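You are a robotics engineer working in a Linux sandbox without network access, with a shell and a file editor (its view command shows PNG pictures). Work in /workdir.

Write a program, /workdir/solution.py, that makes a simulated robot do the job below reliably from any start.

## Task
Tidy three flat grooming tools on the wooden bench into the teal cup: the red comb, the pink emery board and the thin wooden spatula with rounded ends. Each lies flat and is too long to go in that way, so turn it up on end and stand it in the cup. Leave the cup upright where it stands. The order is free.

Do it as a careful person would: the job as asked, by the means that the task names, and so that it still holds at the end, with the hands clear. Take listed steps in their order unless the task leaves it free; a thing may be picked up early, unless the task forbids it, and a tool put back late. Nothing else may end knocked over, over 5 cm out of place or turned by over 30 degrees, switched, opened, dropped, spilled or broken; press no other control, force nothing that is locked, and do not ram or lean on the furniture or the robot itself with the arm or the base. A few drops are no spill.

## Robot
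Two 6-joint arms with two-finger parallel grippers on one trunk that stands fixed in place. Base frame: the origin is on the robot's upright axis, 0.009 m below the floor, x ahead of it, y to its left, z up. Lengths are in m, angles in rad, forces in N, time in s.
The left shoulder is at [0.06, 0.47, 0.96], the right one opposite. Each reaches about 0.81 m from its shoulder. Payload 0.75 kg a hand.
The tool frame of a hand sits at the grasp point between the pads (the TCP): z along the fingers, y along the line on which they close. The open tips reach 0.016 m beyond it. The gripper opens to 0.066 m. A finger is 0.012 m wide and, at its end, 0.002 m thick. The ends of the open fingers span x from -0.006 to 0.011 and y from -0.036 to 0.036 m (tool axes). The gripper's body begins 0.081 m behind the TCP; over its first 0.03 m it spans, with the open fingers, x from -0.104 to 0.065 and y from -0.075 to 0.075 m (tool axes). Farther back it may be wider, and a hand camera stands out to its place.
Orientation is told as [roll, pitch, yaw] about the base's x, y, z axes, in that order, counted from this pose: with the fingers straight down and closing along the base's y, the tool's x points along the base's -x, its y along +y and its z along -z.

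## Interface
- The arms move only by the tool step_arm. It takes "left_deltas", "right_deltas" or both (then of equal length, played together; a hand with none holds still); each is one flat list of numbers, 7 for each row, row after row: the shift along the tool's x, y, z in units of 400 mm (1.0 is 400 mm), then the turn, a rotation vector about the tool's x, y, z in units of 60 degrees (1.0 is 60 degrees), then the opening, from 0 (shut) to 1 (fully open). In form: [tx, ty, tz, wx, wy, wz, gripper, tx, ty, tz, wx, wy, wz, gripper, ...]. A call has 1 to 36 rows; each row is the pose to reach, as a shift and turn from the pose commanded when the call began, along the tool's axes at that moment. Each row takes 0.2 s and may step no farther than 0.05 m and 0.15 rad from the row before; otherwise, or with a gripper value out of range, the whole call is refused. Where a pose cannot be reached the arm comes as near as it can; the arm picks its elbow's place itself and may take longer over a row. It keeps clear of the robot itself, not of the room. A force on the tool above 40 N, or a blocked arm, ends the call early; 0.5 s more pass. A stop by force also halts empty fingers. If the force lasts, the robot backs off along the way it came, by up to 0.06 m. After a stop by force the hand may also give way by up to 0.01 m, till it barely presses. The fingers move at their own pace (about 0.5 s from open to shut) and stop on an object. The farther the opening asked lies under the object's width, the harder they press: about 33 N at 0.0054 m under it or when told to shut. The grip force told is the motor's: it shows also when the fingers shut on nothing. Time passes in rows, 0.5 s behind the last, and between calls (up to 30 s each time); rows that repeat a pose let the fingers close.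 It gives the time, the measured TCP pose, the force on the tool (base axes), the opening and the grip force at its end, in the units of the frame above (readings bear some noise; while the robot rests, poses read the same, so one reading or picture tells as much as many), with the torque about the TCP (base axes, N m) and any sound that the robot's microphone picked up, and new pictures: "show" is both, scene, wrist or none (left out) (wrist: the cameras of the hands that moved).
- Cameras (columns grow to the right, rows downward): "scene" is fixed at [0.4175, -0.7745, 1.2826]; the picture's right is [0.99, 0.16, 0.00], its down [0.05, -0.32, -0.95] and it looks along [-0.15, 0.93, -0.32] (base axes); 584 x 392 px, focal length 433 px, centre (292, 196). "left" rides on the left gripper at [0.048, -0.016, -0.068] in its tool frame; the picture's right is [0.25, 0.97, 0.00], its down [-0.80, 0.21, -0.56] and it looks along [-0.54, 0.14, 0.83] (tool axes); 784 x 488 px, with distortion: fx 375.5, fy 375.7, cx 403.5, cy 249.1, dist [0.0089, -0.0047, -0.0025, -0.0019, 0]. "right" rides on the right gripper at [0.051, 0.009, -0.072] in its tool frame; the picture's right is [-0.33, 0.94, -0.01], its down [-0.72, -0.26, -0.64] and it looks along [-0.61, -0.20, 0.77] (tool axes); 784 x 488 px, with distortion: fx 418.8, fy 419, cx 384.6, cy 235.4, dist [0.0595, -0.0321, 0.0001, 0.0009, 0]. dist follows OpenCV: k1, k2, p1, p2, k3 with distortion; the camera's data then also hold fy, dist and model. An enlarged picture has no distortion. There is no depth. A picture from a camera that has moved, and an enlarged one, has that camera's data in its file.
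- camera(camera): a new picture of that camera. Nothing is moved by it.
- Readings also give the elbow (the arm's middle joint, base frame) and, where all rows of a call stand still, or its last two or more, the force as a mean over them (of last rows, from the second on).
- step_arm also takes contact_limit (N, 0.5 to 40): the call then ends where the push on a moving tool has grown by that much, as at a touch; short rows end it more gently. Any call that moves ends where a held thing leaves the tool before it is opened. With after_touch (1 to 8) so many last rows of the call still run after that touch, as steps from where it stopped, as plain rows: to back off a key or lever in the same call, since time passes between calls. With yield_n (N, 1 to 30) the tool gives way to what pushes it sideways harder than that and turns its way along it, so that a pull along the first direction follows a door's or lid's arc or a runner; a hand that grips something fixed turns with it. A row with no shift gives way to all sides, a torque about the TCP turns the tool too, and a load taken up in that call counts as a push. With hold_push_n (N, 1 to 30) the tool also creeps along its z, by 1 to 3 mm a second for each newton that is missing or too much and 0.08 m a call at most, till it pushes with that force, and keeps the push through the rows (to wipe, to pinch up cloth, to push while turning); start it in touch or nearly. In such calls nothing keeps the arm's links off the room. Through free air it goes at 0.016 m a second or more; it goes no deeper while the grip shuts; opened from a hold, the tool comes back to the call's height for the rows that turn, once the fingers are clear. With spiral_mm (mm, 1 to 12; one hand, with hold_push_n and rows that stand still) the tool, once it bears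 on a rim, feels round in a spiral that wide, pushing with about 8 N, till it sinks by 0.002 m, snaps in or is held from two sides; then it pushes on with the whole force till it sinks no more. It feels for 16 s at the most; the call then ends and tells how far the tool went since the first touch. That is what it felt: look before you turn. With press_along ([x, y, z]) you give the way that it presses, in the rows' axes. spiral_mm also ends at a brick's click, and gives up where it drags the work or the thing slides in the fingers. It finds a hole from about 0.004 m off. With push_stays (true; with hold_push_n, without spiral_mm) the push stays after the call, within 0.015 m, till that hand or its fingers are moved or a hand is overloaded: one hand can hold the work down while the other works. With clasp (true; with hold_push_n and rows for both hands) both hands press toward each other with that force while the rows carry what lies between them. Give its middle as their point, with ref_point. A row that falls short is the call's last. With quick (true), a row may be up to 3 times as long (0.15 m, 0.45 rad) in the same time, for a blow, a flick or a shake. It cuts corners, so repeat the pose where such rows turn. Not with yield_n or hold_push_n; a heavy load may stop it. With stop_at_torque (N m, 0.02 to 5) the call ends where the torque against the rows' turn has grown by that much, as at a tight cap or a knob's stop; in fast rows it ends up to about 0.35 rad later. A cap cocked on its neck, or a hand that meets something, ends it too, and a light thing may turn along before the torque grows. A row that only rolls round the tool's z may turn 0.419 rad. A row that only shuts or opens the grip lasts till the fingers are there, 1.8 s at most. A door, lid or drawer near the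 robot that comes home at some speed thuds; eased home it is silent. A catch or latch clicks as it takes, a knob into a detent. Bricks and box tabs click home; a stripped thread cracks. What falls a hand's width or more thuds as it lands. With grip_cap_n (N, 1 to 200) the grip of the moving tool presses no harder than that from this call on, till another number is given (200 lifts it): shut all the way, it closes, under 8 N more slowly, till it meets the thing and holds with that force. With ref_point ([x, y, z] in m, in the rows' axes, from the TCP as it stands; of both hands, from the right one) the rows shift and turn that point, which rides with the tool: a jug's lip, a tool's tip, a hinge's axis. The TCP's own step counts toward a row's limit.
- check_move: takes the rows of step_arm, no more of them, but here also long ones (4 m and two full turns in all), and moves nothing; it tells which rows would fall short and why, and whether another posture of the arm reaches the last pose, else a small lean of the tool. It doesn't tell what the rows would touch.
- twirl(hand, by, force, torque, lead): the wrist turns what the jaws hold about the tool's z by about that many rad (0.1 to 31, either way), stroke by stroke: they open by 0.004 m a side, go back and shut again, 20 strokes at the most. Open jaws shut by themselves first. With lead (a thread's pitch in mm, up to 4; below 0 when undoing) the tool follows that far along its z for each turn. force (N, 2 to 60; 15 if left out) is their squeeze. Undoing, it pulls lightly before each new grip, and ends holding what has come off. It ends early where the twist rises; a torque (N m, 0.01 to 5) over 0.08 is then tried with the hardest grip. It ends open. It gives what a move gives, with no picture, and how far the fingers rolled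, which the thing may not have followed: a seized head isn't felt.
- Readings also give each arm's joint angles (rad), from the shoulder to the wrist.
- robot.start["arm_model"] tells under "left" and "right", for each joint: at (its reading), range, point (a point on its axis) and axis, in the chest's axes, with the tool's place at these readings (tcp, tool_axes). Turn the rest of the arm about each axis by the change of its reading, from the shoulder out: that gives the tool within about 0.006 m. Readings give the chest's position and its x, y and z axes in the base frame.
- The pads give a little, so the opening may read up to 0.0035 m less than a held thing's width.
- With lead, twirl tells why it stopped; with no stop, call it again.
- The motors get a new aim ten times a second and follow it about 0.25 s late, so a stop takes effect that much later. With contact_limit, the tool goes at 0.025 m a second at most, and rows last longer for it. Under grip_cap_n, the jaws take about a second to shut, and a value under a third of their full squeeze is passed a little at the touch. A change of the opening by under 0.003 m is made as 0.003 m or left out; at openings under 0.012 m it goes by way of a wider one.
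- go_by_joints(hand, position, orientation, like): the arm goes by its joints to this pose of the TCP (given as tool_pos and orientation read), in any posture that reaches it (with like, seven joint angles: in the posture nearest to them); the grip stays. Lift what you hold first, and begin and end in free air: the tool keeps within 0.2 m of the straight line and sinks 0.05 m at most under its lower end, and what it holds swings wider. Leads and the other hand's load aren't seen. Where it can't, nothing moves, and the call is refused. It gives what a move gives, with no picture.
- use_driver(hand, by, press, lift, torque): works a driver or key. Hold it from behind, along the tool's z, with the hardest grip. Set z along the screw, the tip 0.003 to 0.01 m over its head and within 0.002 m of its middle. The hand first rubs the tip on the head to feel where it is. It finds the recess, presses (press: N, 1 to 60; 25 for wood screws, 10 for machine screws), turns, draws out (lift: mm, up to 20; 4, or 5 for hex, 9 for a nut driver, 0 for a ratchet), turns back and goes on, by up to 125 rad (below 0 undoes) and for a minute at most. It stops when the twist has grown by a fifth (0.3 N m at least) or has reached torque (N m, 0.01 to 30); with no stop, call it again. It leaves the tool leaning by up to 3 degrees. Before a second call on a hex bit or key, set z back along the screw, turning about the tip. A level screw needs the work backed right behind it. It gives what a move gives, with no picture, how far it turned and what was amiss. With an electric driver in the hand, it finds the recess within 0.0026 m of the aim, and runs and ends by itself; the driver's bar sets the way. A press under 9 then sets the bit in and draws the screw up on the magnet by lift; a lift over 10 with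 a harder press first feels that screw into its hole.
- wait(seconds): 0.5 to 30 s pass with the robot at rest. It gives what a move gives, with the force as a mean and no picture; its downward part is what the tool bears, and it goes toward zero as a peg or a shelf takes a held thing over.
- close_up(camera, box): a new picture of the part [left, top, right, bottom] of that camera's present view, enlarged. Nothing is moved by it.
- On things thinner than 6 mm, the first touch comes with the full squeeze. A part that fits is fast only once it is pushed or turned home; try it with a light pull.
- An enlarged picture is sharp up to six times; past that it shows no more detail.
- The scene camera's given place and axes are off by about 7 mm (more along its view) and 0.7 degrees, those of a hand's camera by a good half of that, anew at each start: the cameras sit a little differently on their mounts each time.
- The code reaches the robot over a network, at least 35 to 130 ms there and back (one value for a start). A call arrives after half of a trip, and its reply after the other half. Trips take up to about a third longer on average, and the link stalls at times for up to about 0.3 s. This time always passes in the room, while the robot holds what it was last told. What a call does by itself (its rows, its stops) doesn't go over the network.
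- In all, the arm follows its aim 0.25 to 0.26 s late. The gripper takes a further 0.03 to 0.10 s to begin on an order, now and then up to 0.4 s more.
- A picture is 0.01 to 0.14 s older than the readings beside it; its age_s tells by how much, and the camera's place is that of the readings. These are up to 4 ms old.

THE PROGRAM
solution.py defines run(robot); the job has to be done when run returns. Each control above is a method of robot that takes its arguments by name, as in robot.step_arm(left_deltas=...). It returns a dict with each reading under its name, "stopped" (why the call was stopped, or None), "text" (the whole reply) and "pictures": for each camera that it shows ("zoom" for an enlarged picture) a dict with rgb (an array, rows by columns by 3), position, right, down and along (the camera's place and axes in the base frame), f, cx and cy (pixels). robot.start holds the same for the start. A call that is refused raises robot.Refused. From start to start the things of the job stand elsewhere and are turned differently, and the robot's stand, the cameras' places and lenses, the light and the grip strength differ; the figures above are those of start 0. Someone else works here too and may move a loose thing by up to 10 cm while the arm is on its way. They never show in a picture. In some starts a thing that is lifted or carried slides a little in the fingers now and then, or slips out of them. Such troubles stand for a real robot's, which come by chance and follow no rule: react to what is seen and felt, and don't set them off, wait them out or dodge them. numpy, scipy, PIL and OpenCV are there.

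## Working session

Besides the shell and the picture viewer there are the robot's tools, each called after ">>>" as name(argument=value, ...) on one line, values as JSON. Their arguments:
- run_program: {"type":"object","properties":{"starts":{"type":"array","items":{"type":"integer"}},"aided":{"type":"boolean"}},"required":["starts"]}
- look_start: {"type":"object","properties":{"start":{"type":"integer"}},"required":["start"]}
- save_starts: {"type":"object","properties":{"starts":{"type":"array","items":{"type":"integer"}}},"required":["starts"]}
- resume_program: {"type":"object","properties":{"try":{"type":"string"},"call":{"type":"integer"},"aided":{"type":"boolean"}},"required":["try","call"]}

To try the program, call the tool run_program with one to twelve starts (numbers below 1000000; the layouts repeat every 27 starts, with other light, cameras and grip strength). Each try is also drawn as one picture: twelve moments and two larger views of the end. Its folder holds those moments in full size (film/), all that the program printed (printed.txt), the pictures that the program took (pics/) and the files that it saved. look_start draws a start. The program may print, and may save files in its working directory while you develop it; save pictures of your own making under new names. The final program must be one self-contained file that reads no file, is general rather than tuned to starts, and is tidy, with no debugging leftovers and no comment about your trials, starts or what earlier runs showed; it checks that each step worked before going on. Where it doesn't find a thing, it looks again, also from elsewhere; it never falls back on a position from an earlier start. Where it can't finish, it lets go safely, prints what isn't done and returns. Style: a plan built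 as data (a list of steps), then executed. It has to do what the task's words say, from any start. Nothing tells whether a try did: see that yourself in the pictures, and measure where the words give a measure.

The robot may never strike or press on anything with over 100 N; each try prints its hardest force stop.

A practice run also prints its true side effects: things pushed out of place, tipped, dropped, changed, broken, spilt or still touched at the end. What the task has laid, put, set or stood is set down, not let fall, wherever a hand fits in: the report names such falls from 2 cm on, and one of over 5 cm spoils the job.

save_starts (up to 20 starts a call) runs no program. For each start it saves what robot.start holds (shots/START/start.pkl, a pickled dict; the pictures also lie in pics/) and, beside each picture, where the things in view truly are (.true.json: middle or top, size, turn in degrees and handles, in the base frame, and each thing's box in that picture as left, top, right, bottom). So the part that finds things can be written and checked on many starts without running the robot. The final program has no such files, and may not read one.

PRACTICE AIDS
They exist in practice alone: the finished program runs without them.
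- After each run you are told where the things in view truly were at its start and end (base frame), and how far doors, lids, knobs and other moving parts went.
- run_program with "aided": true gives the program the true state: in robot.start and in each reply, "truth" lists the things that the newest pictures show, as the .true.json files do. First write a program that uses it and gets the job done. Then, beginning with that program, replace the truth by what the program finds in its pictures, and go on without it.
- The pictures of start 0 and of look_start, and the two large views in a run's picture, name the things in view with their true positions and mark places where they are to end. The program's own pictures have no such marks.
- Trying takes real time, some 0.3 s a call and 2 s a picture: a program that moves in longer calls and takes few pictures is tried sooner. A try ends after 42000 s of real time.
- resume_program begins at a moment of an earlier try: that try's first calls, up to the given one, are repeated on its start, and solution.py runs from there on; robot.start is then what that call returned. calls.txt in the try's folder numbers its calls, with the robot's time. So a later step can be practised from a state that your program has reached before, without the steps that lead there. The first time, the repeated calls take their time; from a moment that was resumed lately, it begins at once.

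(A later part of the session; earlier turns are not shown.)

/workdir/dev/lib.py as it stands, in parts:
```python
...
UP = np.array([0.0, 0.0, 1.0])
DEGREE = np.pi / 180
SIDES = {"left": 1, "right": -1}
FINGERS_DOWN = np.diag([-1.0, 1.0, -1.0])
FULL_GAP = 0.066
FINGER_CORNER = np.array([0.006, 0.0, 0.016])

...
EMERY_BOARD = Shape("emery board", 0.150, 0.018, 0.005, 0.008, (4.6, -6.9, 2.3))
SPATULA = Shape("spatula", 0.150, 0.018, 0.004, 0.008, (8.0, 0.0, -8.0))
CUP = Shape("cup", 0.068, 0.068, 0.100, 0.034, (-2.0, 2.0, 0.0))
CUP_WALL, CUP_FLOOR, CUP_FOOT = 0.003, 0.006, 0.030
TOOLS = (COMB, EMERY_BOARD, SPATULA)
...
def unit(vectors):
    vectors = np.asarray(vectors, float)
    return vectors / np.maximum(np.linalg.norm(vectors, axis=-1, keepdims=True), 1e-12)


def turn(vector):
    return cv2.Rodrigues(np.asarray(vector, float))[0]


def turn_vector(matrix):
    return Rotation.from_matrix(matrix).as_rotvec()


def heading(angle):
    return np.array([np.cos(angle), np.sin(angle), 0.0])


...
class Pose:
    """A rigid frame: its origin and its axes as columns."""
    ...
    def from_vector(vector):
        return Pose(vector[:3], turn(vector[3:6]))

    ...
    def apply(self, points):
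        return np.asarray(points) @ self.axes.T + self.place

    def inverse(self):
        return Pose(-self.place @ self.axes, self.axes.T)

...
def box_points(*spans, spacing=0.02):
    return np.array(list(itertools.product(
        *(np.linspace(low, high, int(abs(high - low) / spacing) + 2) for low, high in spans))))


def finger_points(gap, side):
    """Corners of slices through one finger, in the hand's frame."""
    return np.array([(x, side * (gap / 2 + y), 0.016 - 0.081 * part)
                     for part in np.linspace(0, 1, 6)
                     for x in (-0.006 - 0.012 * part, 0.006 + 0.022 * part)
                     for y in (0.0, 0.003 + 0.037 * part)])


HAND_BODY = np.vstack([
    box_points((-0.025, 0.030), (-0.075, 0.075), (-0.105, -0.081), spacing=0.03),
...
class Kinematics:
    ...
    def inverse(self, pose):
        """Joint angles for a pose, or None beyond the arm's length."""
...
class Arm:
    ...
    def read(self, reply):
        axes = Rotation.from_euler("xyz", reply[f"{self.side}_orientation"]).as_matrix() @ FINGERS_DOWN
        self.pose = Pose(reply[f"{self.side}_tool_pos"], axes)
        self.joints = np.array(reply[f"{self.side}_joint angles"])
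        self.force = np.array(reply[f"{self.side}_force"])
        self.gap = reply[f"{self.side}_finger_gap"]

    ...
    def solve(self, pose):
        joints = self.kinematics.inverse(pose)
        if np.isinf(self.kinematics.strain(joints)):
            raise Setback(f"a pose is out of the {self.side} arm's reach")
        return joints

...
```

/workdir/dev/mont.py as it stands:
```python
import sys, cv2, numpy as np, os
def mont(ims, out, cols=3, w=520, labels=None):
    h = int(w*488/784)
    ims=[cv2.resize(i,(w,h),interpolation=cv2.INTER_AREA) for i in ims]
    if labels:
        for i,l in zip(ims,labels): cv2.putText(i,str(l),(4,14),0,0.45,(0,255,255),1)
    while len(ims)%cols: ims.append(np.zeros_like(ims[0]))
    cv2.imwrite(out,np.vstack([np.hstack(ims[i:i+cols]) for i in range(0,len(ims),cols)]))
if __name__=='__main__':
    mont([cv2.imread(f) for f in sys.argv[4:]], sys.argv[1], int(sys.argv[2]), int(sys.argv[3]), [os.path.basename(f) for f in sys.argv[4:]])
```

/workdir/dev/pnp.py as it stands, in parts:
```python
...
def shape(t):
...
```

View /workdir/pics/a.png

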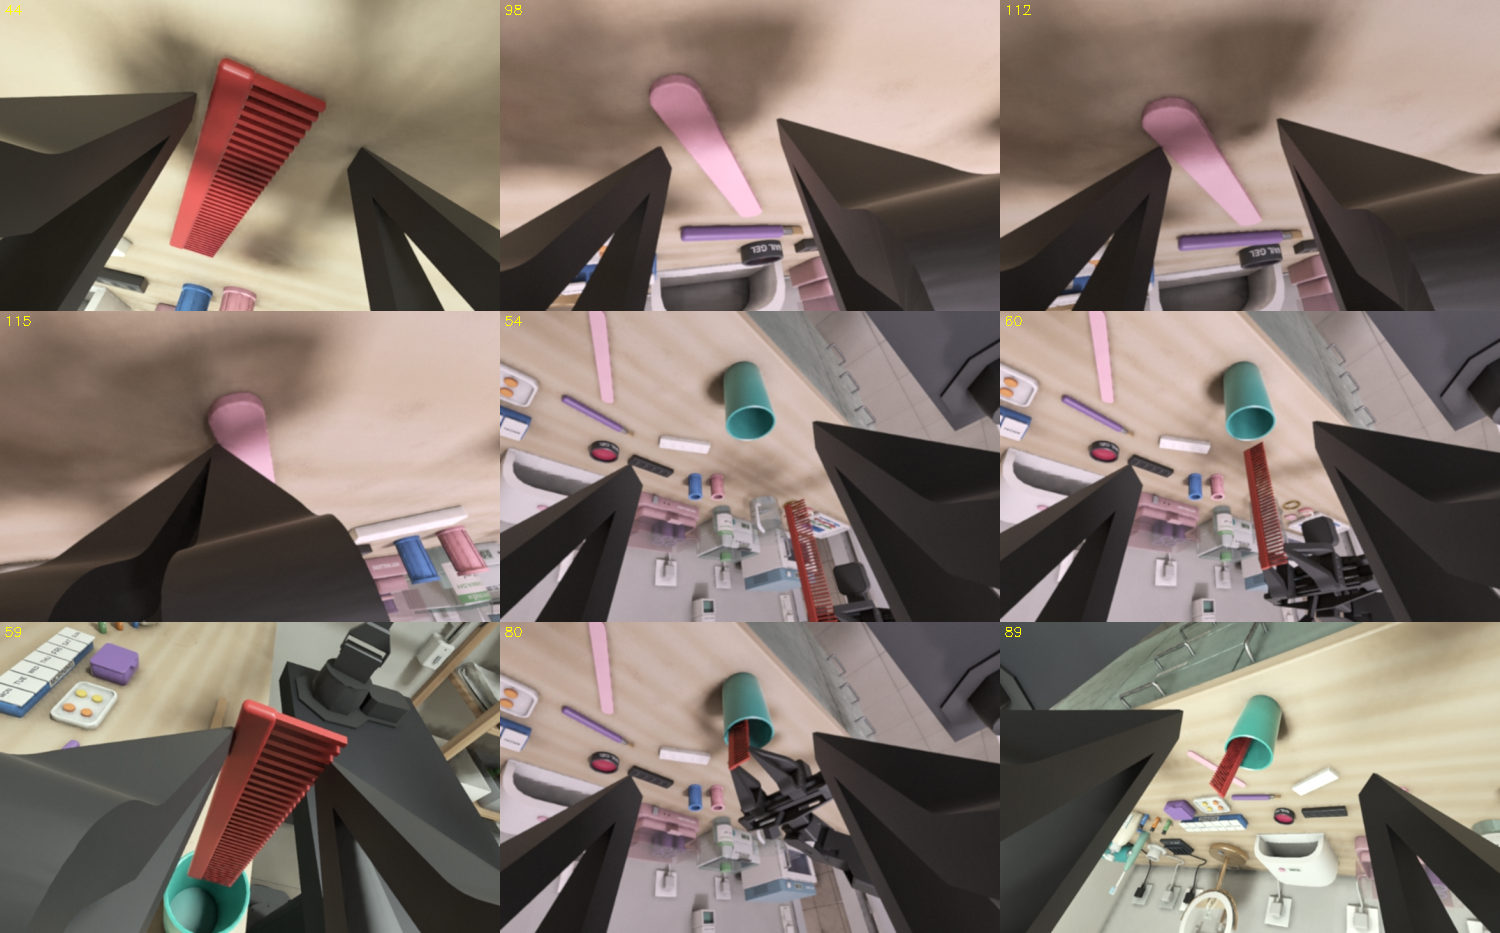

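```bash
cd /workdir; sed -i 's/CUP_WALL, CUP_FLOOR, CUP_FOOT = 0.003, 0.006, 0.030/CUP_WALL, CUP_FLOOR, CUP_FOOT = 0.003, 0.004, 0.030/' src/a_head.py; cat > src/c_vision.py <<'EOF'

# ---------------------------------------------------------------- pictures

def ring(shape, height, inset=0.0):
    """Points round a shape's plan at one height, in its own frame (origin under its middle, x along it)."""
    points = []
    for quarter, (x, y) in enumerate([(1, 1), (-1, 1), (-1, -1), (1, -1)]):
        centre = [x * (shape.length / 2 - shape.corner), y * (shape.width / 2 - shape.corner), height]
        points += [centre + (shape.corner - inset) * heading((quarter + part) * np.pi / 2)
                   for part in (np.arange(12) + 0.5) / 12]
    return np.array(points)


def outward(pixels):
    """Outward normals of closed convex outlines."""
    tangents = np.roll(pixels, -1, axis=-2) - np.roll(pixels, 1, axis=-2)
    normals = unit(tangents[..., ::-1] * [1, -1])
    return normals * np.sign((normals * (pixels - pixels.mean(axis=-2, keepdims=True))).sum(-1, keepdims=True))


def varied(points, changes):
    """Points under each of several changes: a shift, a turn vector and a relative growth."""
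    changes = np.atleast_2d(changes)
    axes = Rotation.from_rotvec(changes[:, 3:6]).as_matrix() * (1 + changes[:, 6, None, None])
    return points @ axes.transpose(0, 2, 1) + changes[:, None, :3]


@dataclass
class Fit:
    """An outline fitted to a picture: the change of pose found, and how well the picture bears it out."""
    change: np.ndarray
    covariance: np.ndarray
    seen: float
    support: float
    end_support: float
    surprise: float


class View:
    """An undistorted hand camera picture. Poses given to it are in the camera's frame."""

    def __init__(self, picture, camera, mount, gap, bench_height):
        self.focal = np.array([picture["f"], picture.get("fy", picture["f"])])
        self.centre = np.array([picture["cx"], picture["cy"]]) - 0.5
        matrix = np.vstack([np.column_stack([np.diag(self.focal), self.centre]), UP])
        rgb = np.asarray(picture["rgb"], np.float32)
        planes = cv2.undistort(np.dstack([rgb, np.ones_like(rgb[..., 0])]), matrix,
                               np.array(picture.get("dist", np.zeros(5)), float))
        logs = np.log(cv2.GaussianBlur(planes[..., :3], (0, 0), 1.0) + 8)
        outside = cv2.erode(planes[..., 3], np.ones((5, 5), np.uint8), borderValue=0) < 0.99
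        near_fingers = self.finger_zone(mount.inverse(), gap)

        spots = box_points((0.30, 0.56), (-0.45, 0.45), (bench_height, bench_height), spacing=0.005)
        zone = np.zeros(outside.shape, np.uint8)
        for spot in self.project(camera.inverse().apply(spots[::2])):
            cv2.circle(zone, np.int32(spot), 4, 1, -1)
        zone = (zone > 0) & ~outside & ~near_fingers
        self.colour = logs - self.commonest(logs[zone if zone.sum() > 2000 else ~outside & ~near_fingers])

        red, green, blue = self.colour.transpose(2, 0, 1)
        black = (self.colour.max(axis=2) < -0.4) & (abs(red - green) < 0.33) & (red - blue < 0.2)
        fingers = cv2.morphologyEx(np.uint8(black & near_fingers), cv2.MORPH_OPEN, np.ones((3, 3), np.uint8))
        self.hidden = outside | (cv2.dilate(fingers, np.ones((7, 7), np.uint8)) > 0)
        self.teal = cv2.dilate(np.uint8(green - red > 0.35), np.ones((5, 5), np.uint8)) > 0
        self.red = cv2.dilate(np.uint8(np.minimum(red - green, red - blue) > 0.33), np.ones((7, 7), np.uint8)) > 0

    @staticmethod
    def commonest(colours):
        """The bench's colour: the median of the brighter pixels."""
        colours = colours[::5]
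        return np.median(colours[colours[:, 1] > np.percentile(colours[:, 1], 80) - 0.4], axis=0)

    def finger_zone(self, hand, gap):
        zone = np.zeros((int(2 * self.centre[1]) + 200, int(2 * self.centre[0]) + 200), np.uint8)
        return zone

    def project(self, points):
        return np.clip(points[..., :2] / np.maximum(points[..., 2:], 1e-4) * self.focal + self.centre, -9000, 9000)

    def tint(self, shape):
        """How much each pixel looks like the shape rather than the bench; NaN where something covers it."""
        tint = np.clip(self.colour @ np.float32(shape.tint), -1.5, 3.0)
        if shape in (EMERY_BOARD, SPATULA):
            tint[self.red] = 0
        return np.where(self.hidden, np.nan, tint)

    def darkness(self):
        return np.where(self.hidden, np.nan, -2 * self.colour[..., 1])

    @staticmethod
    def sample(image, pixels):
        flat = np.float32(pixels).reshape(-1, pixels.shape[-2], 2)
        return cv2.remap(image, flat, None, cv2.INTER_LINEAR, borderValue=np.nan).reshape(pixels.shape[:-1])

    def silhouette(self, shape, pose, count):
        """About count points of the shape's own frame that lie round its outline as seen from here."""
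        foot = ring(shape, 0.0, CUP.corner - CUP_FOOT if shape is CUP else 0.0)
        corners = np.vstack([foot, ring(shape, shape.height)])
        hull = cv2.convexHull(np.float32(self.project(pose.apply(corners))), returnPoints=False)[:, 0]
        loop = corners[np.append(hull, hull[0])]
        run = np.append(0, np.cumsum(np.linalg.norm(np.diff(loop, axis=0), axis=1)))
        stations = np.linspace(0, run[-1], count, endpoint=False)
        return np.column_stack([np.interp(stations, run, column) for column in loop.T])

    def score(self, shape, pose, changes, margin, tint):
        """For each change of pose, the mean contrast between the shape's inside and its surroundings."""
        edge = self.silhouette(shape, pose, 36)
        reach = (shape.length - shape.width) / 2
        core = np.clip(edge, [-reach, 0, shape.height / 2], [reach, 0, shape.height / 2])
        inner = edge + (core - edge) * (0.3 if shape is CUP else 0.7)
        scores = []
        for part in np.array_split(changes, len(changes) // 5000 + 1):
            pixels = self.project(pose.apply(varied(edge, part)))
            contrast = (self.sample(tint, self.project(pose.apply(varied(inner, part))))
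                        - self.sample(tint, pixels + margin * outward(pixels)))
            scores.append(np.nan_to_num(np.clip(contrast, -0.5, 0.8) - 0.25).mean(axis=1))
        return np.concatenate(scores)

    def edges(self, image, pixels, normals, reach):
        """Offset and height of the strongest outward drop along each normal; NaN where it is covered."""
        steps = np.arange(-reach - 3, reach + 4)
        profiles = self.sample(image, pixels[:, None] + steps[:, None] * normals[:, None])
        profiles = (np.roll(profiles, 1, axis=0) + profiles + np.roll(profiles, -1, axis=0)) / 3
        drops = (profiles[:, :-4] + profiles[:, 1:-3] - profiles[:, 3:-1] - profiles[:, 4:]) / 2
        covered = np.isnan(drops[:, reach + 1])
        drops = np.nan_to_num(drops)
        best = (drops[:, 1:-1] * (1 - 0.4 * (steps[3:-3] / reach) ** 2)).argmax(axis=1) + 1
        before, peak, after = (drops[np.arange(len(best)), best + shift] for shift in (-1, 0, 1))
        nudge = np.clip((after - before) / np.maximum(2 * (2 * peak - before - after), 1e-6), -1, 1)
        return best - reach - 1 + nudge, np.where(covered, np.nan, peak)

    def rough_fit(self, shape, pose, prior, tint):
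        """The best of random changes, drawn ever closer round the best so far."""
        random, root = np.random.default_rng(0), np.linalg.cholesky(prior)
        edge = self.silhouette(shape, pose, 12)
        trial = self.project(pose.apply(varied(edge, random.normal(size=(50, 7)) @ root.T)))
        scatter = np.median(np.linalg.norm(trial - self.project(pose.apply(edge)), axis=-1))
        best = np.zeros((1, 7))
        for width in (1.2, 0.5, 0.25, 0.12):
            draws = np.vstack([best, best[random.integers(len(best), size=900)] + width * random.normal(size=(900, 7))])
            scores = self.score(shape, pose, draws @ root.T, np.clip(0.6 * width * scatter, 4, 16), tint)
            best = draws[np.argsort(0.003 * (draws ** 2).sum(axis=1) - scores)[:15]]
        return root @ best[0]

    def fit(self, shape, pose, prior, shown=None):
        """Fit the shape's outline near a pose. shown(points) tells which points of its frame count."""
        tint = self.tint(shape)
        change = np.append(self.rough_fit(shape, pose, prior, tint), 0.0)
        stiffness = np.eye(8) / 0.7 ** 2
        stiffness[:7, :7] = np.linalg.inv(prior)
        for reach in (10, 7, 5, 4, 4):
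            outlines = [(self.silhouette(shape, pose @ Pose.from_vector(change), 160), tint, 1.0)]
            if shape is CUP:
                outlines.append((ring(CUP, CUP.height, CUP_WALL), self.darkness(), 0.0))
            parts = []
            for points, image, swell in outlines:
                nudges = change[:7] + 1e-5 * np.vstack([np.zeros(7), np.eye(7)])
                pixels = self.project(pose.apply(varied(points, nudges)))
                normals = outward(pixels[0])
                slopes = ((pixels[1:] - pixels[0]) * normals).sum(axis=2).T / 1e-5
                parts.append((points, np.column_stack([slopes, np.full(len(points), swell)]),
                              *self.edges(image, pixels[0] + swell * change[7] * normals, normals, reach)))
            points, slopes, offsets, heights = (np.concatenate(column) for column in zip(*parts))
            counted = np.ones(len(points), bool) if shown is None else shown(points)
            visible = counted & np.isfinite(heights)
            clear = visible & (heights > 0.2)
            step = np.zeros(8)
            for _ in range(4):
                weights = clear / (1 + ((offsets - slopes @ step) / (0.35 * reach)) ** 2) / 3.0 ** 2
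                covariance = np.linalg.inv(stiffness + slopes.T @ (weights[:, None] * slopes))
                step = covariance @ (slopes.T @ (weights * offsets) - stiffness @ change)
            change += step
        tolerance = max(2.0, 0.0008 * self.focal[0] / pose.place[2])
        agree = clear & (abs(offsets - slopes @ step) < tolerance)
        ends = [visible & (way * points[:, 0] > shape.length / 2 - 0.004) for way in (-1, 1)]
        self.trace = (self.project(pose.apply(varied(points, change[:7])[0])), visible, agree)
        return Fit(change[:7], covariance[:7, :7], visible.sum() / max(counted.sum(), 1),
                   agree.sum() / max(visible.sum(), 1),
                   min((agree[end].mean() for end in ends if end.sum() > 3), default=0.0),
                   float(np.sqrt(change @ stiffness @ change)))

EOF
python3 - <<'EOF'
s=open('/workdir/src/c_vision.py').read()
a=s.index('    def finger_zone'); b=s.index('    def project')
s=s[:a]+'''    def finger_zone(self, size, hand, gap):
        """The part of the picture that the camera's own fingers may cover."""
        zone = np.zeros(size, np.uint8)
        for side in (-1, 1):
            cv2.fillConvexPoly(zone, cv2.convexHull(np.int32(self.project(hand.apply(finger_points(gap, side))))), 1)
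        return cv2.dilate(zone, np.ones((71, 71), np.uint8)) > 0

'''+s[b:]
s=s.replace("self.finger_zone(mount.inverse(), gap)","self.finger_zone(outside.shape, mount.inverse(), gap)")
open('/workdir/src/c_vision.py','w').write(s)
EOF
cat src/a_head.py src/b_arm.py src/c_vision.py > dev/lib.py; cat > dev/common.py <<'EOF'
import sys; sys.path.insert(0,'/workdir/dev')
from lib import *
import pickle, json, time
from mont import mont
np.set_printoptions(precision=1,suppress=True,linewidth=200)
TRUE = {'comb': 'wide comb', 'emery board': 'emery board', 'spatula': 'wooden spatula', 'cup': 'rinse cup'}
def hand_of(r,side): return Pose(r[side+'_tool_pos'],Rotation.from_euler('xyz',r[side+'_orientation']).as_matrix()@FINGERS_DOWN)
def cam_of(c): return Pose(c['position'],turn(turn_vector(np.array([c['right'],c['down'],c['along']]).T)))
def true_pose(shape,t):
    return Pose([*t['centre'][:2],t['centre'][2]-shape.height/2],turn((t['yaw']*DEGREE+(np.pi/2 if shape in (EMERY_BOARD,SPATULA) else 0))*UP))
def pictures(run):
    log=pickle.load(open(run+'/log.pkl','rb')); last={}; truth={}
    for i,(n,kw,r) in enumerate(log):
        last.update(r)
        if r['pictures']: truth.update({t['name']:t for t in r.get('truth',[])})
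        for side,c in r['pictures'].items():
            if side in SIDES: yield i,side,c,dict(last),dict(truth)
def undist(c):
    K=np.array([[c['f'],0,c['cx']],[0,c.get('fy',c['f']),c['cy']],[0,0,1]])
    return cv2.undistort(np.array(c['rgb'])[:,:,::-1].copy(),K,np.array(c['dist'],float))
def draw(im,trace):
    for p,v,a in zip(*trace): cv2.circle(im,np.int32(np.round(p*4)),5,(0,255,0) if a else (0,0,255) if v else (255,128,0),-1,cv2.LINE_AA,2)
EOF
cat > dev/v1.py <<'EOF'
from common import *
ims=[]
for i,side,c,r,truth in pictures('runs/005_start2'):
    if i in (12,44,59,115):
        cam=cam_of(c); mount=hand_of(r,side).inverse()@cam
        t=time.time(); v=View(c,cam,mount,r[side+'_finger_gap'],0.85); print(time.time()-t)
        im=undist(c); im[v.hidden]//=2; im[v.hidden,0]+=100
        for s in(-1,1): cv2.polylines(im,[cv2.convexHull(np.int32(v.project(mount.inverse().apply(finger_points(r[side+'_finger_gap'],s)))))],True,(0,255,255),1)
        ims.append(im)
for i,side in ((3,'left'),(1,'right'),(4,'right'),(10,'left'),(5,'left')):
    r=pickle.load(open(f'shots/{i}/start.pkl','rb')); c=r['pictures'][side]
    cam=cam_of(c); mount=hand_of(r,side).inverse()@cam
    v=View(c,cam,mount,r[side+'_finger_gap'],0.86)
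    im=undist(c); im[v.hidden]//=2; im[v.hidden,0]+=100
    for s in(-1,1): cv2.polylines(im,[cv2.convexHull(np.int32(v.project(mount.inverse().apply(finger_points(r[side+'_finger_gap'],s)))))],True,(0,255,255),1)
    ims.append(im)
mont(ims,'pics/a.png',3,450)
EOF
python3 dev/v1.py
```

```text
0.07263445854187012
0.048956871032714844
0.042902231216430664
0.042241573333740234
```

View /workdir/pics/a.png

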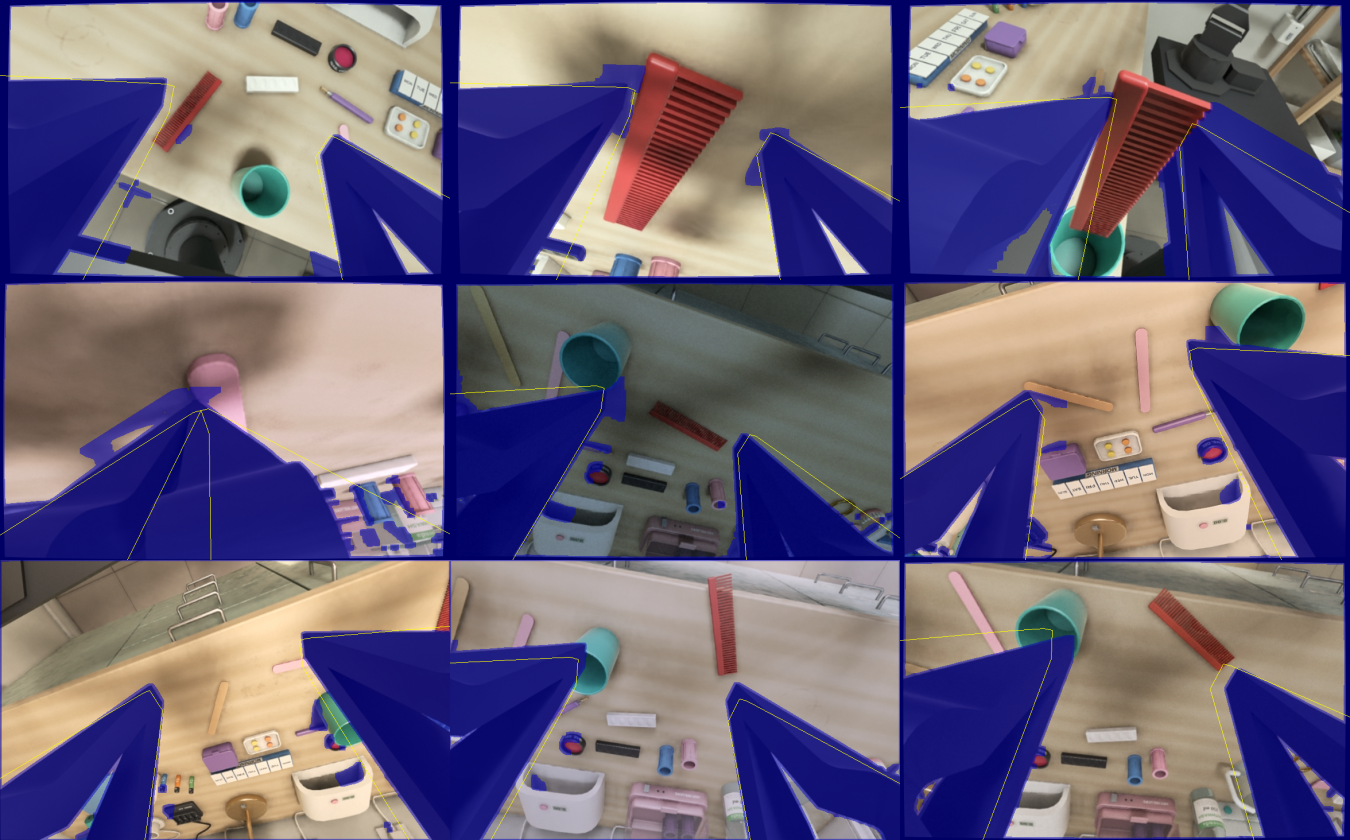

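```bash
cd /workdir; cat > dev/v2.py <<'EOF'
from common import *
from scipy.optimize import least_squares
from scipy.sparse import lil_matrix
data=[]
for i in range(16):
    r=pickle.load(open(f'shots/{i}/start.pkl','rb'))
    for side in SIDES:
        c=r['pictures'][side]; cam=cam_of(c); mount=hand_of(r,side).inverse()@cam
        v=View(c,cam,mount,r[side+'_finger_gap'],0.86)
        d=np.clip(-2*v.colour.max(axis=2),0.3,3); d[:8]=d[-14:]=np.nan; d[:,:20]=d[:,-20:]=np.nan
        data.append((v,d,mount,c))
def solid(g,s):
    z0,xm,xp,th,sxm,sxp,sy,yi,syi,sxo=g; L=0.045
    return np.array([(x,s*(0.033+y),z0-l) for l in(0,L) for x,y in((xm+sxm*l,yi+syi*l),(xp+sxp*l,yi+syi*l),(xp+sxp*l,yi+th+sy*l),(xm+sxm*l,yi+th+sy*l))])
g=np.array([.016,-.006,.006,.002,-.15,.27,.45,0,0,0]); g0=g.copy(); gs=np.array([.001,.002,.002,.001,.2,.2,.2,.001,.02,1])
X=np.zeros((32,6)); xs=np.r_[[.003]*3,[.3*DEGREE]*3]
for reach in(45,30,15,8,5,5):
    obs=[]
    for (v,d,mount,c),x in zip(data,X):
        inv=(mount@Pose.from_vector(x)).inverse(); o=[]
        for s in(-1,1):
            P=solid(g,s); h=cv2.convexHull(np.float32(v.project(inv.apply(P))),returnPoints=False)[:,0]
            W=np.vstack([np.linspace(np.eye(8)[a],np.eye(8)[b],max(2,int(np.linalg.norm(P[a]-P[b])/0.001)),endpoint=False) for a,b in zip(h,np.roll(h,-1))])
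            px=v.project(inv.apply(W@P)); n=outward(px); off,ht=v.edges(d,px,n,reach)
            ok=(ht>0.3)&((W@P)[:,2]>-0.02)
            o.append((s,W[ok],(px+off[:,None]*n)[ok],n[ok]))
        obs.append(o)
    def res(p):
        g=g0+p[:10]*gs; out=[]
        for k,((v,d,mount,c),o) in enumerate(zip(data,obs)):
            inv=(mount@Pose.from_vector(p[10+6*k:16+6*k]*xs)).inverse()
            e=np.concatenate([((v.project(inv.apply(W@solid(g,s)))-q)*n).sum(1) for s,W,q,n in o]); f=0.25*reach
            out.append(np.sign(e)*f*np.sqrt(np.log1p((e/f)**2))/2)
        res.n=[len(o) for o in out]
        return np.concatenate(out+[p])
    p=np.r_[(g-g0)/gs,(X/xs).ravel()]; r0=res(p)
    S=lil_matrix((len(r0),len(p))); a=0
    for k,n in enumerate(res.n): S[a:a+n,:10]=1; S[a:a+n,10+6*k:16+6*k]=1; a+=n
    for j in range(len(p)): S[a+j,j]=1
    s=least_squares(res,p,jac_sparsity=S,max_nfev=40)
    g=g0+s.x[:10]*gs; X=s.x[10:].reshape(32,6)*xs
    print(reach,(g*1000).round(1),np.percentile(abs(s.fun[:a])*2,[50,90]))
print(X[:,:3].mean(0)*1000,X[:,:3].std(0)*1000,abs(X[:,:3]).max(0)*1000,X[:,3:].std(0)/DEGREE*10)
EOF
python3 dev/v2.py
```

```text
45 [  14.2   -1.1    8.1    5.7 -357.6  201.5  434.6   -0.1   91.8    0. ] [0.5 3. ]
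30 [  15.1   -0.6    8.3    3.7 -362.   207.5  427.4   -0.4   99.8    0. ] [0.2 0.8]
15 [  15.8   -1.1    8.3    2.8 -352.1  205.1  430.4   -0.    95.2    0. ] [0.1 0.4]
8 [  15.9   -1.1    8.4    2.5 -349.8  204.8  430.    -0.    94.1    0. ] [0.1 0.3]
5 [  15.9   -1.1    8.4    2.2 -347.2  204.7  430.    -0.    92.8    0. ] [0.1 0.3]
5 [  15.9   -1.1    8.5    2.1 -345.8  204.5  430.5   -0.    92.     0. ] [0.1 0.3]
[0.2 0.5 0.3] [2.3 2.7 5.2] [ 5.7  5.2 10.2] [1.6 1.1 2.5]
```

```bash
cd /workdir; python3 - <<'EOF'
s=open('src/a_head.py').read()
s=s.replace("FINGER_CORNER = np.array([0.006, 0.0, 0.016])","FINGER_CORNER = np.array([0.0085, 0.0, 0.016])")
a=s.index('def finger_points'); b=s.index('HAND_BODY')
s=s[:a]+'''def finger_points(gap, side, depths=(0.0, 0.02, 0.04, 0.06, 0.08)):
    """Corners of slices through one tapering finger, so far behind its tip, in the hand's frame."""
    return np.array([(x, side * (gap / 2 + y), FINGER_CORNER[2] - depth) for depth in depths
                     for x in (-0.0011 - 0.346 * depth, FINGER_CORNER[0] + 0.205 * depth)
                     for y in (0.092 * depth, 0.0021 + 0.43 * depth)])


'''+s[b:]
open('src/a_head.py','w').write(s)
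EOF
cat > src/c_vision.py <<'EOF'

# ---------------------------------------------------------------- pictures

def ring(shape, height, inset=0.0):
    """Points round a shape's plan at one height, in its own frame (origin under its middle, x along it)."""
    points = []
    for quarter, (x, y) in enumerate([(1, 1), (-1, 1), (-1, -1), (1, -1)]):
        centre = [x * (shape.length / 2 - shape.corner), y * (shape.width / 2 - shape.corner), height]
        points += [centre + (shape.corner - inset) * heading((quarter + part) * np.pi / 2)
                   for part in (np.arange(12) + 0.5) / 12]
    return np.array(points)


def solid(shape):
    return np.vstack([ring(shape, 0.0, CUP.corner - CUP_FOOT if shape is CUP else 0.0), ring(shape, shape.height)])


def outward(pixels):
    """Outward normals of closed convex outlines."""
    tangents = np.roll(pixels, -1, axis=-2) - np.roll(pixels, 1, axis=-2)
    normals = unit(tangents[..., ::-1] * [1, -1])
    return normals * np.sign((normals * (pixels - pixels.mean(axis=-2, keepdims=True))).sum(-1, keepdims=True))


def varied(points, changes):
    """Points under each of several changes: a shift, a turn vector and a relative growth."""
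    changes = np.atleast_2d(changes)
    axes = Rotation.from_rotvec(changes[:, 3:6]).as_matrix() * (1 + changes[:, 6, None, None])
    return points @ axes.transpose(0, 2, 1) + changes[:, None, :3]


def grown(mask, size):
    return cv2.dilate(np.uint8(mask), np.ones((size, size), np.uint8)) > 0


@dataclass
class Fit:
    """Outlines fitted to a picture: the change of pose found, and where the picture bears it out."""
    change: np.ndarray
    covariance: np.ndarray
    surprise: float
    points: np.ndarray
    visible: np.ndarray
    agreeing: np.ndarray

    @property
    def seen(self):
        return self.visible.sum() / max(len(self.visible), 1)

    @property
    def support(self):
        return self.agreeing.sum() / max(self.visible.sum(), 1)

    def end_supports(self, shape):
        """The support at each end of a tool that is in view."""
        ends = [self.visible & (way * self.points[:, 0] > shape.length / 2 - 0.004) for way in (-1, 1)]
        return [self.agreeing[end].mean() for end in ends if end.sum() > 4]


class View:
    """An undistorted hand camera picture. Poses given to its methods are in the camera's frame."""

    def __init__(self, picture, side, gap, hand, bench):
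        self.side, self.gap = side, gap
        self.focal = np.array([picture["f"], picture.get("fy", picture["f"])])
        self.centre = np.array([picture["cx"], picture["cy"]]) - 0.5
        matrix = np.vstack([np.column_stack([np.diag(self.focal), self.centre]), UP])
        rgb = np.asarray(picture["rgb"], np.float32)
        planes = cv2.undistort(np.dstack([rgb, np.ones_like(rgb[..., 0])]), matrix,
                               np.array(picture.get("dist", np.zeros(5)), float))
        self.outside = cv2.erode(planes[..., 3], np.ones((5, 5), np.uint8), borderValue=0) < 0.99
        self.hidden = self.outside.copy()
        for finger in (-1, 1):
            self.hidden |= grown(self.region(hand.apply(finger_points(gap, finger))), 7)

        logs = np.log(cv2.GaussianBlur(planes[..., :3], (0, 0), 1.0) + 8)
        wood = self.region(bench.apply(box_points((0.30, 0.56), (-0.45, 0.45), (0, 0)))) & ~self.hidden
        colours = logs[wood if wood.sum() > 2000 else ~self.hidden][::5]
        colours = colours[colours[:, 1] > np.percentile(colours[:, 1], 80) - 0.4]
        self.colour = logs - np.median(colours, axis=0)

    def project(self, points):
        return np.clip(points[..., :2] / np.maximum(points[..., 2:], 1e-4) * self.focal + self.centre, -2e4, 2e4)

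    def region(self, points):
        """The pixels that a convex body covers."""
        mask, points = np.zeros(self.outside.shape, np.uint8), points[points[:, 2] > 0.008]
        if len(points):
            cv2.fillConvexPoly(mask, cv2.convexHull(np.int32(self.project(points).round())), 1)
        return mask > 0

    def tint(self, shape):
        """How much each pixel looks like the shape rather than the bench; NaN where the fingers are."""
        tint = np.clip(self.colour @ np.float32(shape.tint), -1.5, 3.0)
        if shape in (EMERY_BOARD, SPATULA):
            tint[grown(self.colour[..., 0] - self.colour[..., 1:].max(axis=2) > 0.33, 7)] = 0
        return np.where(self.hidden, np.nan, tint)

    @staticmethod
    def sample(image, pixels):
        return cv2.remap(image, np.float32(pixels), None, cv2.INTER_LINEAR, borderValue=np.nan)

    def silhouette(self, corners, pose, count):
        """Points of a convex body's own frame, evenly round its outline as seen from here."""
        hull = cv2.convexHull(np.float32(self.project(pose.apply(corners))), returnPoints=False)[:, 0]
        loop = corners[np.append(hull, hull[0])]
        run = np.append(0, np.cumsum(np.linalg.norm(np.diff(loop, axis=0), axis=1)))
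        stations = np.linspace(0, run[-1], count, endpoint=False)
        return np.column_stack([np.interp(stations, run, column) for column in loop.T])

    def score(self, shape, pose, changes, margin, tint):
        """For each change of pose, the mean contrast between the shape's inside and its surroundings."""
        edge = self.silhouette(solid(shape), pose, 36)
        reach = (shape.length - shape.width) / 2
        core = np.clip(edge, [-reach, 0, shape.height / 2], [reach, 0, shape.height / 2])
        inner = edge + (core - edge) * (0.3 if shape is CUP else 0.7)
        scores = []
        for part in np.array_split(changes, len(changes) // 5000 + 1):
            pixels = self.project(pose.apply(varied(edge, part)))
            contrast = (self.sample(tint, self.project(pose.apply(varied(inner, part))))
                        - np.maximum(self.sample(tint, pixels + margin * outward(pixels)), -0.5))
            scores.append(np.nan_to_num(np.clip(contrast, -0.3, 0.8) - 0.25).mean(axis=1))
        return np.concatenate(scores)

    def edges(self, image, pixels, normals, reach):
        """Offset and height of the strongest outward drop along each normal; NaN where it is covered."""
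        steps = np.arange(-reach - 3, reach + 4)
        profiles = self.sample(image, pixels[:, None] + steps[:, None] * normals[:, None])
        profiles = (np.roll(profiles, 1, axis=0) + profiles + np.roll(profiles, -1, axis=0)) / 3
        drops = (profiles[:, :-4] + profiles[:, 1:-3] - profiles[:, 3:-1] - profiles[:, 4:]) / 2
        covered = np.isnan(drops[:, reach + 1])
        drops = np.nan_to_num(drops)
        best = (drops[:, 1:-1] * (1 - 0.4 * (steps[3:-3] / reach) ** 2)).argmax(axis=1) + 1
        before, peak, after = (drops[np.arange(len(best)), best + shift] for shift in (-1, 0, 1))
        nudge = np.clip((after - before) / np.maximum(2 * (2 * peak - before - after), 1e-6), -1, 1)
        return best - reach - 1 + nudge, np.where(covered, np.nan, peak)

    def rough_fit(self, shape, pose, prior, tint):
        """The best of random changes, drawn ever closer round the best so far."""
        random, root = np.random.default_rng(0), np.linalg.cholesky(prior)
        edge = ring(shape, shape.height)[::6]
        trial = self.project(pose.apply(varied(edge, random.normal(size=(50, 7)) @ root.T)))
        scatter = np.mean(np.linalg.norm(trial - self.project(pose.apply(edge)), axis=-1))
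        best = np.zeros((1, 7))
        for width in (1.3, 0.5, 0.25, 0.12):
            draws = np.vstack([best, random.choice(best, 900) + width * random.normal(size=(900, 7))])
            scores = self.score(shape, pose, draws @ root.T, np.clip(0.6 * width * scatter, 4, 16), tint)
            best = draws[np.argsort(0.002 * (draws ** 2).sum(axis=1) - scores)[:15]]
        return root @ best[0]

    def fine_fit(self, outlines, pose, prior, change, reaches):
        """Pull outlines onto the picture's edges.

        outlines(pose) lists closed loops as (points, image, which points count). An eighth
        unknown lets blur swell all of them alike.
        """
        change = np.append(change, 0.0)
        stiffness = np.eye(8) / 0.7 ** 2
        stiffness[:7, :7] = np.linalg.inv(prior)
        for reach in reaches:
            parts = []
            for points, image, counted in outlines(pose @ Pose.from_vector(change)):
                pixels = self.project(pose.apply(varied(points, change[:7] + 1e-5 * np.eye(8, 7, -1))))
                normals = outward(pixels[0])
                slopes = np.vstack([((pixels[1:] - pixels[0]) * normals).sum(axis=2) / 1e-5, np.ones(len(points))])
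                found = self.edges(image, pixels[0] + change[7] * normals, normals, reach)
                parts.append([column[counted] for column in (points, slopes.T, *found)])
            points, slopes, offsets, heights = (np.concatenate(column) for column in zip(*parts))
            step = np.zeros(8)
            for _ in range(4):
                weights = (heights > 0.2) / (1 + ((offsets - slopes @ step) / (0.35 * reach)) ** 2) / 3.0 ** 2
                covariance = np.linalg.inv(stiffness + slopes.T @ (weights[:, None] * slopes))
                step = covariance @ (slopes.T @ (weights * offsets) - stiffness @ change)
            change = change + step
        tolerance = np.clip(0.0007 * self.focal[0] / pose.apply(points)[:, 2], 2.0, 3.5)
        return Fit(change[:7], covariance[:7, :7], float(np.sqrt(change @ stiffness @ change)), points,
                   np.isfinite(heights), (heights > 0.2) & (abs(offsets - slopes @ step) < tolerance))

    def fit(self, shape, pose, prior, shown):
        """Fit a thing near a pose. shown(points) tells which points of its own frame count."""
        tint = self.tint(shape)
        shade = np.where(self.hidden, np.nan, -2 * self.colour[..., 1])

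        def outlines(now):
            edge, mouth = self.silhouette(solid(shape), now, 160), ring(CUP, CUP.height, CUP_WALL)
            return [(edge, tint, shown(edge))] + [(mouth, shade, shown(mouth))] * (shape is CUP)

        return self.fine_fit(outlines, pose, prior, self.rough_fit(shape, pose, prior, tint), (10, 7, 5, 4, 4))

    def fit_fingers(self, hand, prior):
        """Fit the outlines of the camera's own two fingers."""
        shade = np.where(self.outside, np.nan, np.clip(-2 * self.colour.max(axis=2), 0.3, 3.0))

        def outlines(now):
            loops = [self.silhouette(finger_points(self.gap, finger, (0, 0.045)), now, 130) for finger in (-1, 1)]
            return [(loop, shade, loop[:, 2] > -0.02) for loop in loops]

        return self.fine_fit(outlines, hand, prior, np.zeros(7), (60, 45, 30, 15, 8, 5, 4))

EOF
cat > src/d_belief.py <<'EOF'

# ---------------------------------------------------------------- what is known

class Belief:
    """A Gaussian over named blocks of numbers."""

    def __init__(self):
        self.blocks, self.mean, self.covariance = {}, np.zeros(0), np.zeros((0, 0))

    def __getitem__(self, name):
        return self.mean[self.blocks[name]]

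    def reset(self, name, spread, keep=0.0):
        """Forget a block, or all but the share keep of it, in favour of zero with this spread."""
        if name not in self.blocks:
            self.blocks[name] = len(self.mean) + np.arange(len(spread))
            self.mean, self.covariance = np.pad(self.mean, (0, len(spread))), np.pad(self.covariance, (0, len(spread)))
        block = self.blocks[name]
        self.mean[block] *= keep
        self.covariance[block] *= keep
        self.covariance[:, block] *= keep
        self.loosen(name, np.sqrt(1 - keep ** 2) * np.asarray(spread))

    def loosen(self, name, spread):
        block = self.blocks[name]
        self.covariance[block, block] += np.square(spread)

    def slopes(self, function):
        """How function(), which reads this belief, changes with each of its numbers."""
        value, columns = function(), []
        for index in range(len(self.mean)):
            self.mean[index] += 1e-5
            columns.append((function() - value) / 1e-5)
            self.mean[index] -= 1e-5
        return np.column_stack(columns)

    def absorb(self, slopes, change, covariance):
        """Take in that the quantities with these slopes proved to be off by change, with this covariance."""
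        prior = slopes @ self.covariance @ slopes.T
        gain = np.linalg.solve(prior, slopes @ self.covariance).T
        self.mean += gain @ change
        self.covariance -= gain @ (prior - covariance) @ gain.T
        self.covariance = (self.covariance + self.covariance.T) / 2


def spread(millimetres, degrees):
    """Standard deviations of a pose's shift and turn."""
    return np.concatenate([np.broadcast_to(millimetres, 3) / 1000, np.broadcast_to(degrees, 3) * DEGREE])

EOF
cat src/[a-d]_*.py > dev/lib.py; cat > dev/v3.py <<'EOF'
from common import *
def truehand(run,verbose=True):
    mounts={}; out=[]; ims={}
    for i,side,c,r,truth in pictures(run):
        cam=cam_of(c); hand=hand_of(r,side); z0=truth['rinse cup']['foot_top_z'][0]
        if side not in mounts:
            m=hand.inverse()@cam
            v=View(c,side,r[side+'_finger_gap'],m.inverse(),cam.inverse()@Pose([0,0,z0]))
            B=Belief(); B.reset('m',spread([2.5,2.5,5.5],0.3)); B.reset('s',[1e-4])
            def rel():
                d=m@(m@Pose.from_vector(B['m'])).inverse(); return np.r_[d.place,turn_vector(d.axes),B['s']]
            H=B.slopes(rel); f=v.fit_fingers(m.inverse(),H@B.covariance@H.T); B.absorb(H,f.change,f.covariance)
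            if verbose: print(side,'mount',B['m']*1000,f.support)
            mounts[side]=m@Pose.from_vector(B['m'])
        m=mounts[side]
        v=View(c,side,r[side+'_finger_gap'],m.inverse(),cam.inverse()@Pose([0,0,z0]))
        B=Belief(); B.reset('h',spread(8,3))
        im=undist(c); n=0; txt=''
        for shape in (CUP,)+TOOLS:
            t=truth[TRUE[shape.name]]
            if t['tilt']>1 or t['foot_top_z'][0]>z0+0.002: continue
            B.reset(shape,np.r_[spread(0.4,0.3),0.003]); T=true_pose(shape,t)
            now=lambda:(hand@Pose.from_vector(B['h'])@m).inverse()@T@Pose.from_vector(B[shape])
            p=now()
            def rel():
                d=p.inverse()@now(); return np.r_[d.place,turn_vector(d.axes),B[shape][6]]
            if p.place[2]<0.03 or abs(p.place[:2]/p.place[2]).max()>1.2: continue
            H=B.slopes(rel); f=v.fit(shape,p,H@B.covariance@H.T,lambda P:P[:,2]>(0.04 if shape is CUP else -1))
            draw(im,(v.project(p.apply(varied(f.points,f.change)[0])),f.visible,f.agreeing))
            if f.seen>0.3: txt+=' %s %.1f %.2f %.1f'%(shape.name[:2],f.seen,f.support,f.surprise)
            if f.seen>0.3 and f.support>0.6: B.absorb(H,f.change,f.covariance); n+=1
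        ims[i]=im
        if n:
            x=B['h']; out.append((i,side,np.array(r[side+'_joint angles']),hand,x.copy(),B.covariance[:6,:6].copy()))
            if verbose: print(i,side[0],'tool',x[:3]*1000,x[3:]/DEGREE,'world',hand.axes@x[:3]*1000,txt)
    return out,ims
if __name__=='__main__':
    out,ims=truehand(sys.argv[1])
    ix=list(map(int,sys.argv[2:]))
    if ix: mont([ims[i] for i in ix],'pics/a.png',3,520,ix)
EOF
time python3 dev/v3.py runs/005_start2 14 23 44 98 60 59 | sort -k2,2 -s
```

```text
0 l tool [-3.8  3.5  1.4] [-0.4  3.5  0.2] world [ 3.8  3.5 -1.4]  cu 1.0 0.84 2.0 co 1.0 1.00 2.6
3 l tool [ 7.9 -3.  -2.2] [1.7 1.7 0.4] world [-8.4  1.1  2.2]  co 1.0 1.00 1.7
8 l tool [ 2.6  2.2 -1.4] [-1.9  1.3  0.7] world [-2.8 -0.3  2.4]  co 0.8 1.00 1.1
12 l tool [-4.2  1.5  8.2] [ 1.  -3.3  0.2] world [ 2.8 -1.5 -8.8]  cu 1.0 0.91 2.0 co 1.0 1.00 1.7
14 l tool [ -5.8 -11.6   8.9] [-0.7 -2.9 -1.7] world [  2.2  11.6 -10.4]  cu 1.0 0.95 1.8 em 1.0 1.00 1.8
17 l tool [ 5.7  1.3 -2.4] [ 2.7  2.  -1.4] world [-3.1  5.5  0.1]  cu 1.0 0.98 1.4 co 1.0 1.00 1.7 em 1.0 1.00 0.5
31 l tool [ 2.9  3.4 -2.2] [ 1.6  2.3 -2.4] world [-2.1  4.4  1. ]  co 0.7 1.00 1.2 em 0.3 1.00 1.0
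33 l tool [ 3.9  4.9 -2.6] [-1.1  1.9 -2.6] world [-2.7  6.1  1. ]  co 1.0 0.97 1.5
35 l tool [ 3.3  8.  -2.5] [-0.4  2.1 -3.1] world [-1.1  8.9  1.2]  co 1.0 0.98 1.7
44 l tool [ 3.8  8.6 -2.8] [-0.2  2.2 -3.3] world [-1.5  9.6  1.3]  co 1.0 0.98 1.8
47 l tool [ 3.5  8.1 -1.8] [-0.7  2.1 -3.4] world [-1.   9.   0.5]  co 0.8 0.99 1.8
53 l tool [2.3 1.  1.1] [-0.2  3.8 -0.3] world [-1.3 -1.7  1.8]  em 0.5 0.14 1.2 sp 0.6 1.00 1.3
56 l tool [ 0.7 -0.3  0.8] [-0.4  1.5 -1.2] world [ 0.1 -1.   0.4]  cu 0.5 0.64 0.7
59 l tool [2.4 0.6 1.3] [0.3 3.4 0. ] world [-0.9 -2.   1.8]  cu 0.5 0.60 0.6 sp 0.5 1.00 1.2
81 l tool [  8.  -10.5  -9.3] [ 0.5  2.6 -2.6] world [11.1  2.9 11.4]  cu 0.4 0.03 3.8 em 1.0 1.00 1.9 sp 0.7 1.00 2.6
89 l tool [3.5 2.8 1.1] [ 2.9  1.9 -1.6] world [ 0.3  4.  -2.4]  cu 1.0 0.79 1.4 em 1.0 0.69 0.5
113 l tool [2.1 1.4 2.7] [ 2.8  2.1 -2.1] world [ 0.4  1.6 -3.3]  cu 1.0 0.79 1.5 em 1.0 0.53 0.4
122 l tool [3.1 3.8 1.2] [ 3.1  2.  -1.5] world [ 1.2  4.3 -2.3]  cu 1.0 0.79 1.4 em 1.0 0.71 0.5
125 l tool [2.8 4.2 1.5] [ 3.2  2.  -1.6] world [ 1.8  4.3 -2.4]  cu 1.0 0.79 1.5 em 1.0 0.71 0.6
128 l tool [3.  3.7 1.8] [ 3.1  2.  -1.5] world [ 1.4  4.  -2.8]  cu 1.0 0.78 1.5 em 1.0 0.71 0.5
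right mount [ 1.4  1.5  0.8 -3.1  0.6  0.2] 0.993006993006993
left mount [ 2.3 -1.4  6.8  3.2  0.9 -5.1] 1.0
0 r tool [ 5.5  7.4 -0.9] [-2.2 -1.6  1.4] world [-5.6  7.4  0.9]  cu 1.0 0.96 1.8 co 0.5 1.00 2.5 em 1.0 1.00 2.9 sp 1.0 1.00 1.1
6 r tool [-0.9  0.8 -0.5] [-1.6 -2.7  1.3] world [0.4 1.1 0.5]  em 1.0 1.00 1.4 sp 1.0 1.00 1.2
19 r tool [4.4 2.4 1.1] [-2.2  0.2  1.5] world [-0.4  5.   0.8]  em 1.0 1.00 1.3 sp 1.0 1.00 2.0
23 r tool [ 0.6 -5.1 -7.3] [2.8 0.9 1.7] world [-4.7  5.1  5.7]  cu 0.6 0.89 1.5 em 1.0 1.00 1.2
25 r tool [-5.5 -6.9 -6.3] [2.3 1.1 2.2] world [-8.4  6.8  0.5]  cu 1.0 0.89 1.8 co 0.4 0.89 2.0
28 r tool [-3.8 11.4 -3. ] [-0.2 -2.9  1.2] world [-8.   8.4  4.1]  cu 1.0 0.87 1.4 co 1.0 0.89 2.8 em 0.9 1.00 1.2
45 r tool [-3.8 11.3 -3.1] [-0.1 -2.9  1.2] world [-8.   8.3  4.3]  cu 1.0 0.87 1.4 co 1.0 0.74 2.7 em 0.9 1.00 1.4
54 r tool [-2.2  9.8 -5.6] [-0.5 -3.   1.1] world [-8.1  5.5  6. ]  cu 1.0 0.98 1.3 em 0.9 1.00 1.8
57 r tool [-2.3  9.9 -5.6] [-0.5 -3.   1.1] world [-8.2  5.6  6.1]  cu 1.0 0.96 1.3 em 0.9 1.00 1.8
60 r tool [-2.4  9.8 -5.6] [-0.5 -3.   1.1] world [-8.   5.7  6.1]  cu 1.0 0.99 1.3 em 0.9 1.00 1.8
63 r tool [-2.7  9.9 -5.8] [-0.5 -2.9  1.1] world [-7.9  5.9  6.4]  cu 1.0 0.83 1.3 em 0.9 1.00 2.0
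65 r tool [-2.   9.3 -4.9] [-0.5 -3.1  1. ] world [-7.6  5.3  5.3]  cu 1.0 0.77 1.3 em 0.9 1.00 1.9
80 r tool [-2.1  9.4 -4.6] [-0.5 -3.   1. ] world [-7.7  5.5  5. ]  cu 1.0 0.72 1.3 em 0.9 1.00 1.8
83 r tool [-2.4  9.1 -4.2] [-0.5 -3.   1. ] world [-7.1  5.7  4.7]  cu 1.0 0.72 1.3 em 0.9 1.00 1.7
88 r tool [-2.2  8.8 -4.5] [-0.6 -3.   1. ] world [-7.1  5.3  5. ]  cu 1.0 0.82 1.3 em 0.9 1.00 1.8
92 r tool [-3.4  5.9  2.5] [-1.8 -2.4  1.5] world [ 1.5  7.  -0.9]  em 0.5 1.00 1.5
95 r tool [-0.2 10.6 -4.2] [-1.  -2.1  1. ] world [-5.6  9.2  3.9]  em 1.0 1.00 1.7
98 r tool [ 0.2 11.3 -4.9] [-0.4 -2.1  0.7] world [-6.5  9.6  4.3]  em 1.0 1.00 1.7
112 r tool [ 1.  12.2 -5.2] [-0.2 -1.9  0.5] world [-7.7  9.9  4.3]  em 0.9 1.00 1.8
117 r tool [-1.1  9.9 -1.5] [-1.3 -0.2  1. ] world [-3.5  9.3  2. ]  em 0.6 1.00 1.4
real	0m6.264s
user	0m6.373s
sys	0m0.367s
```

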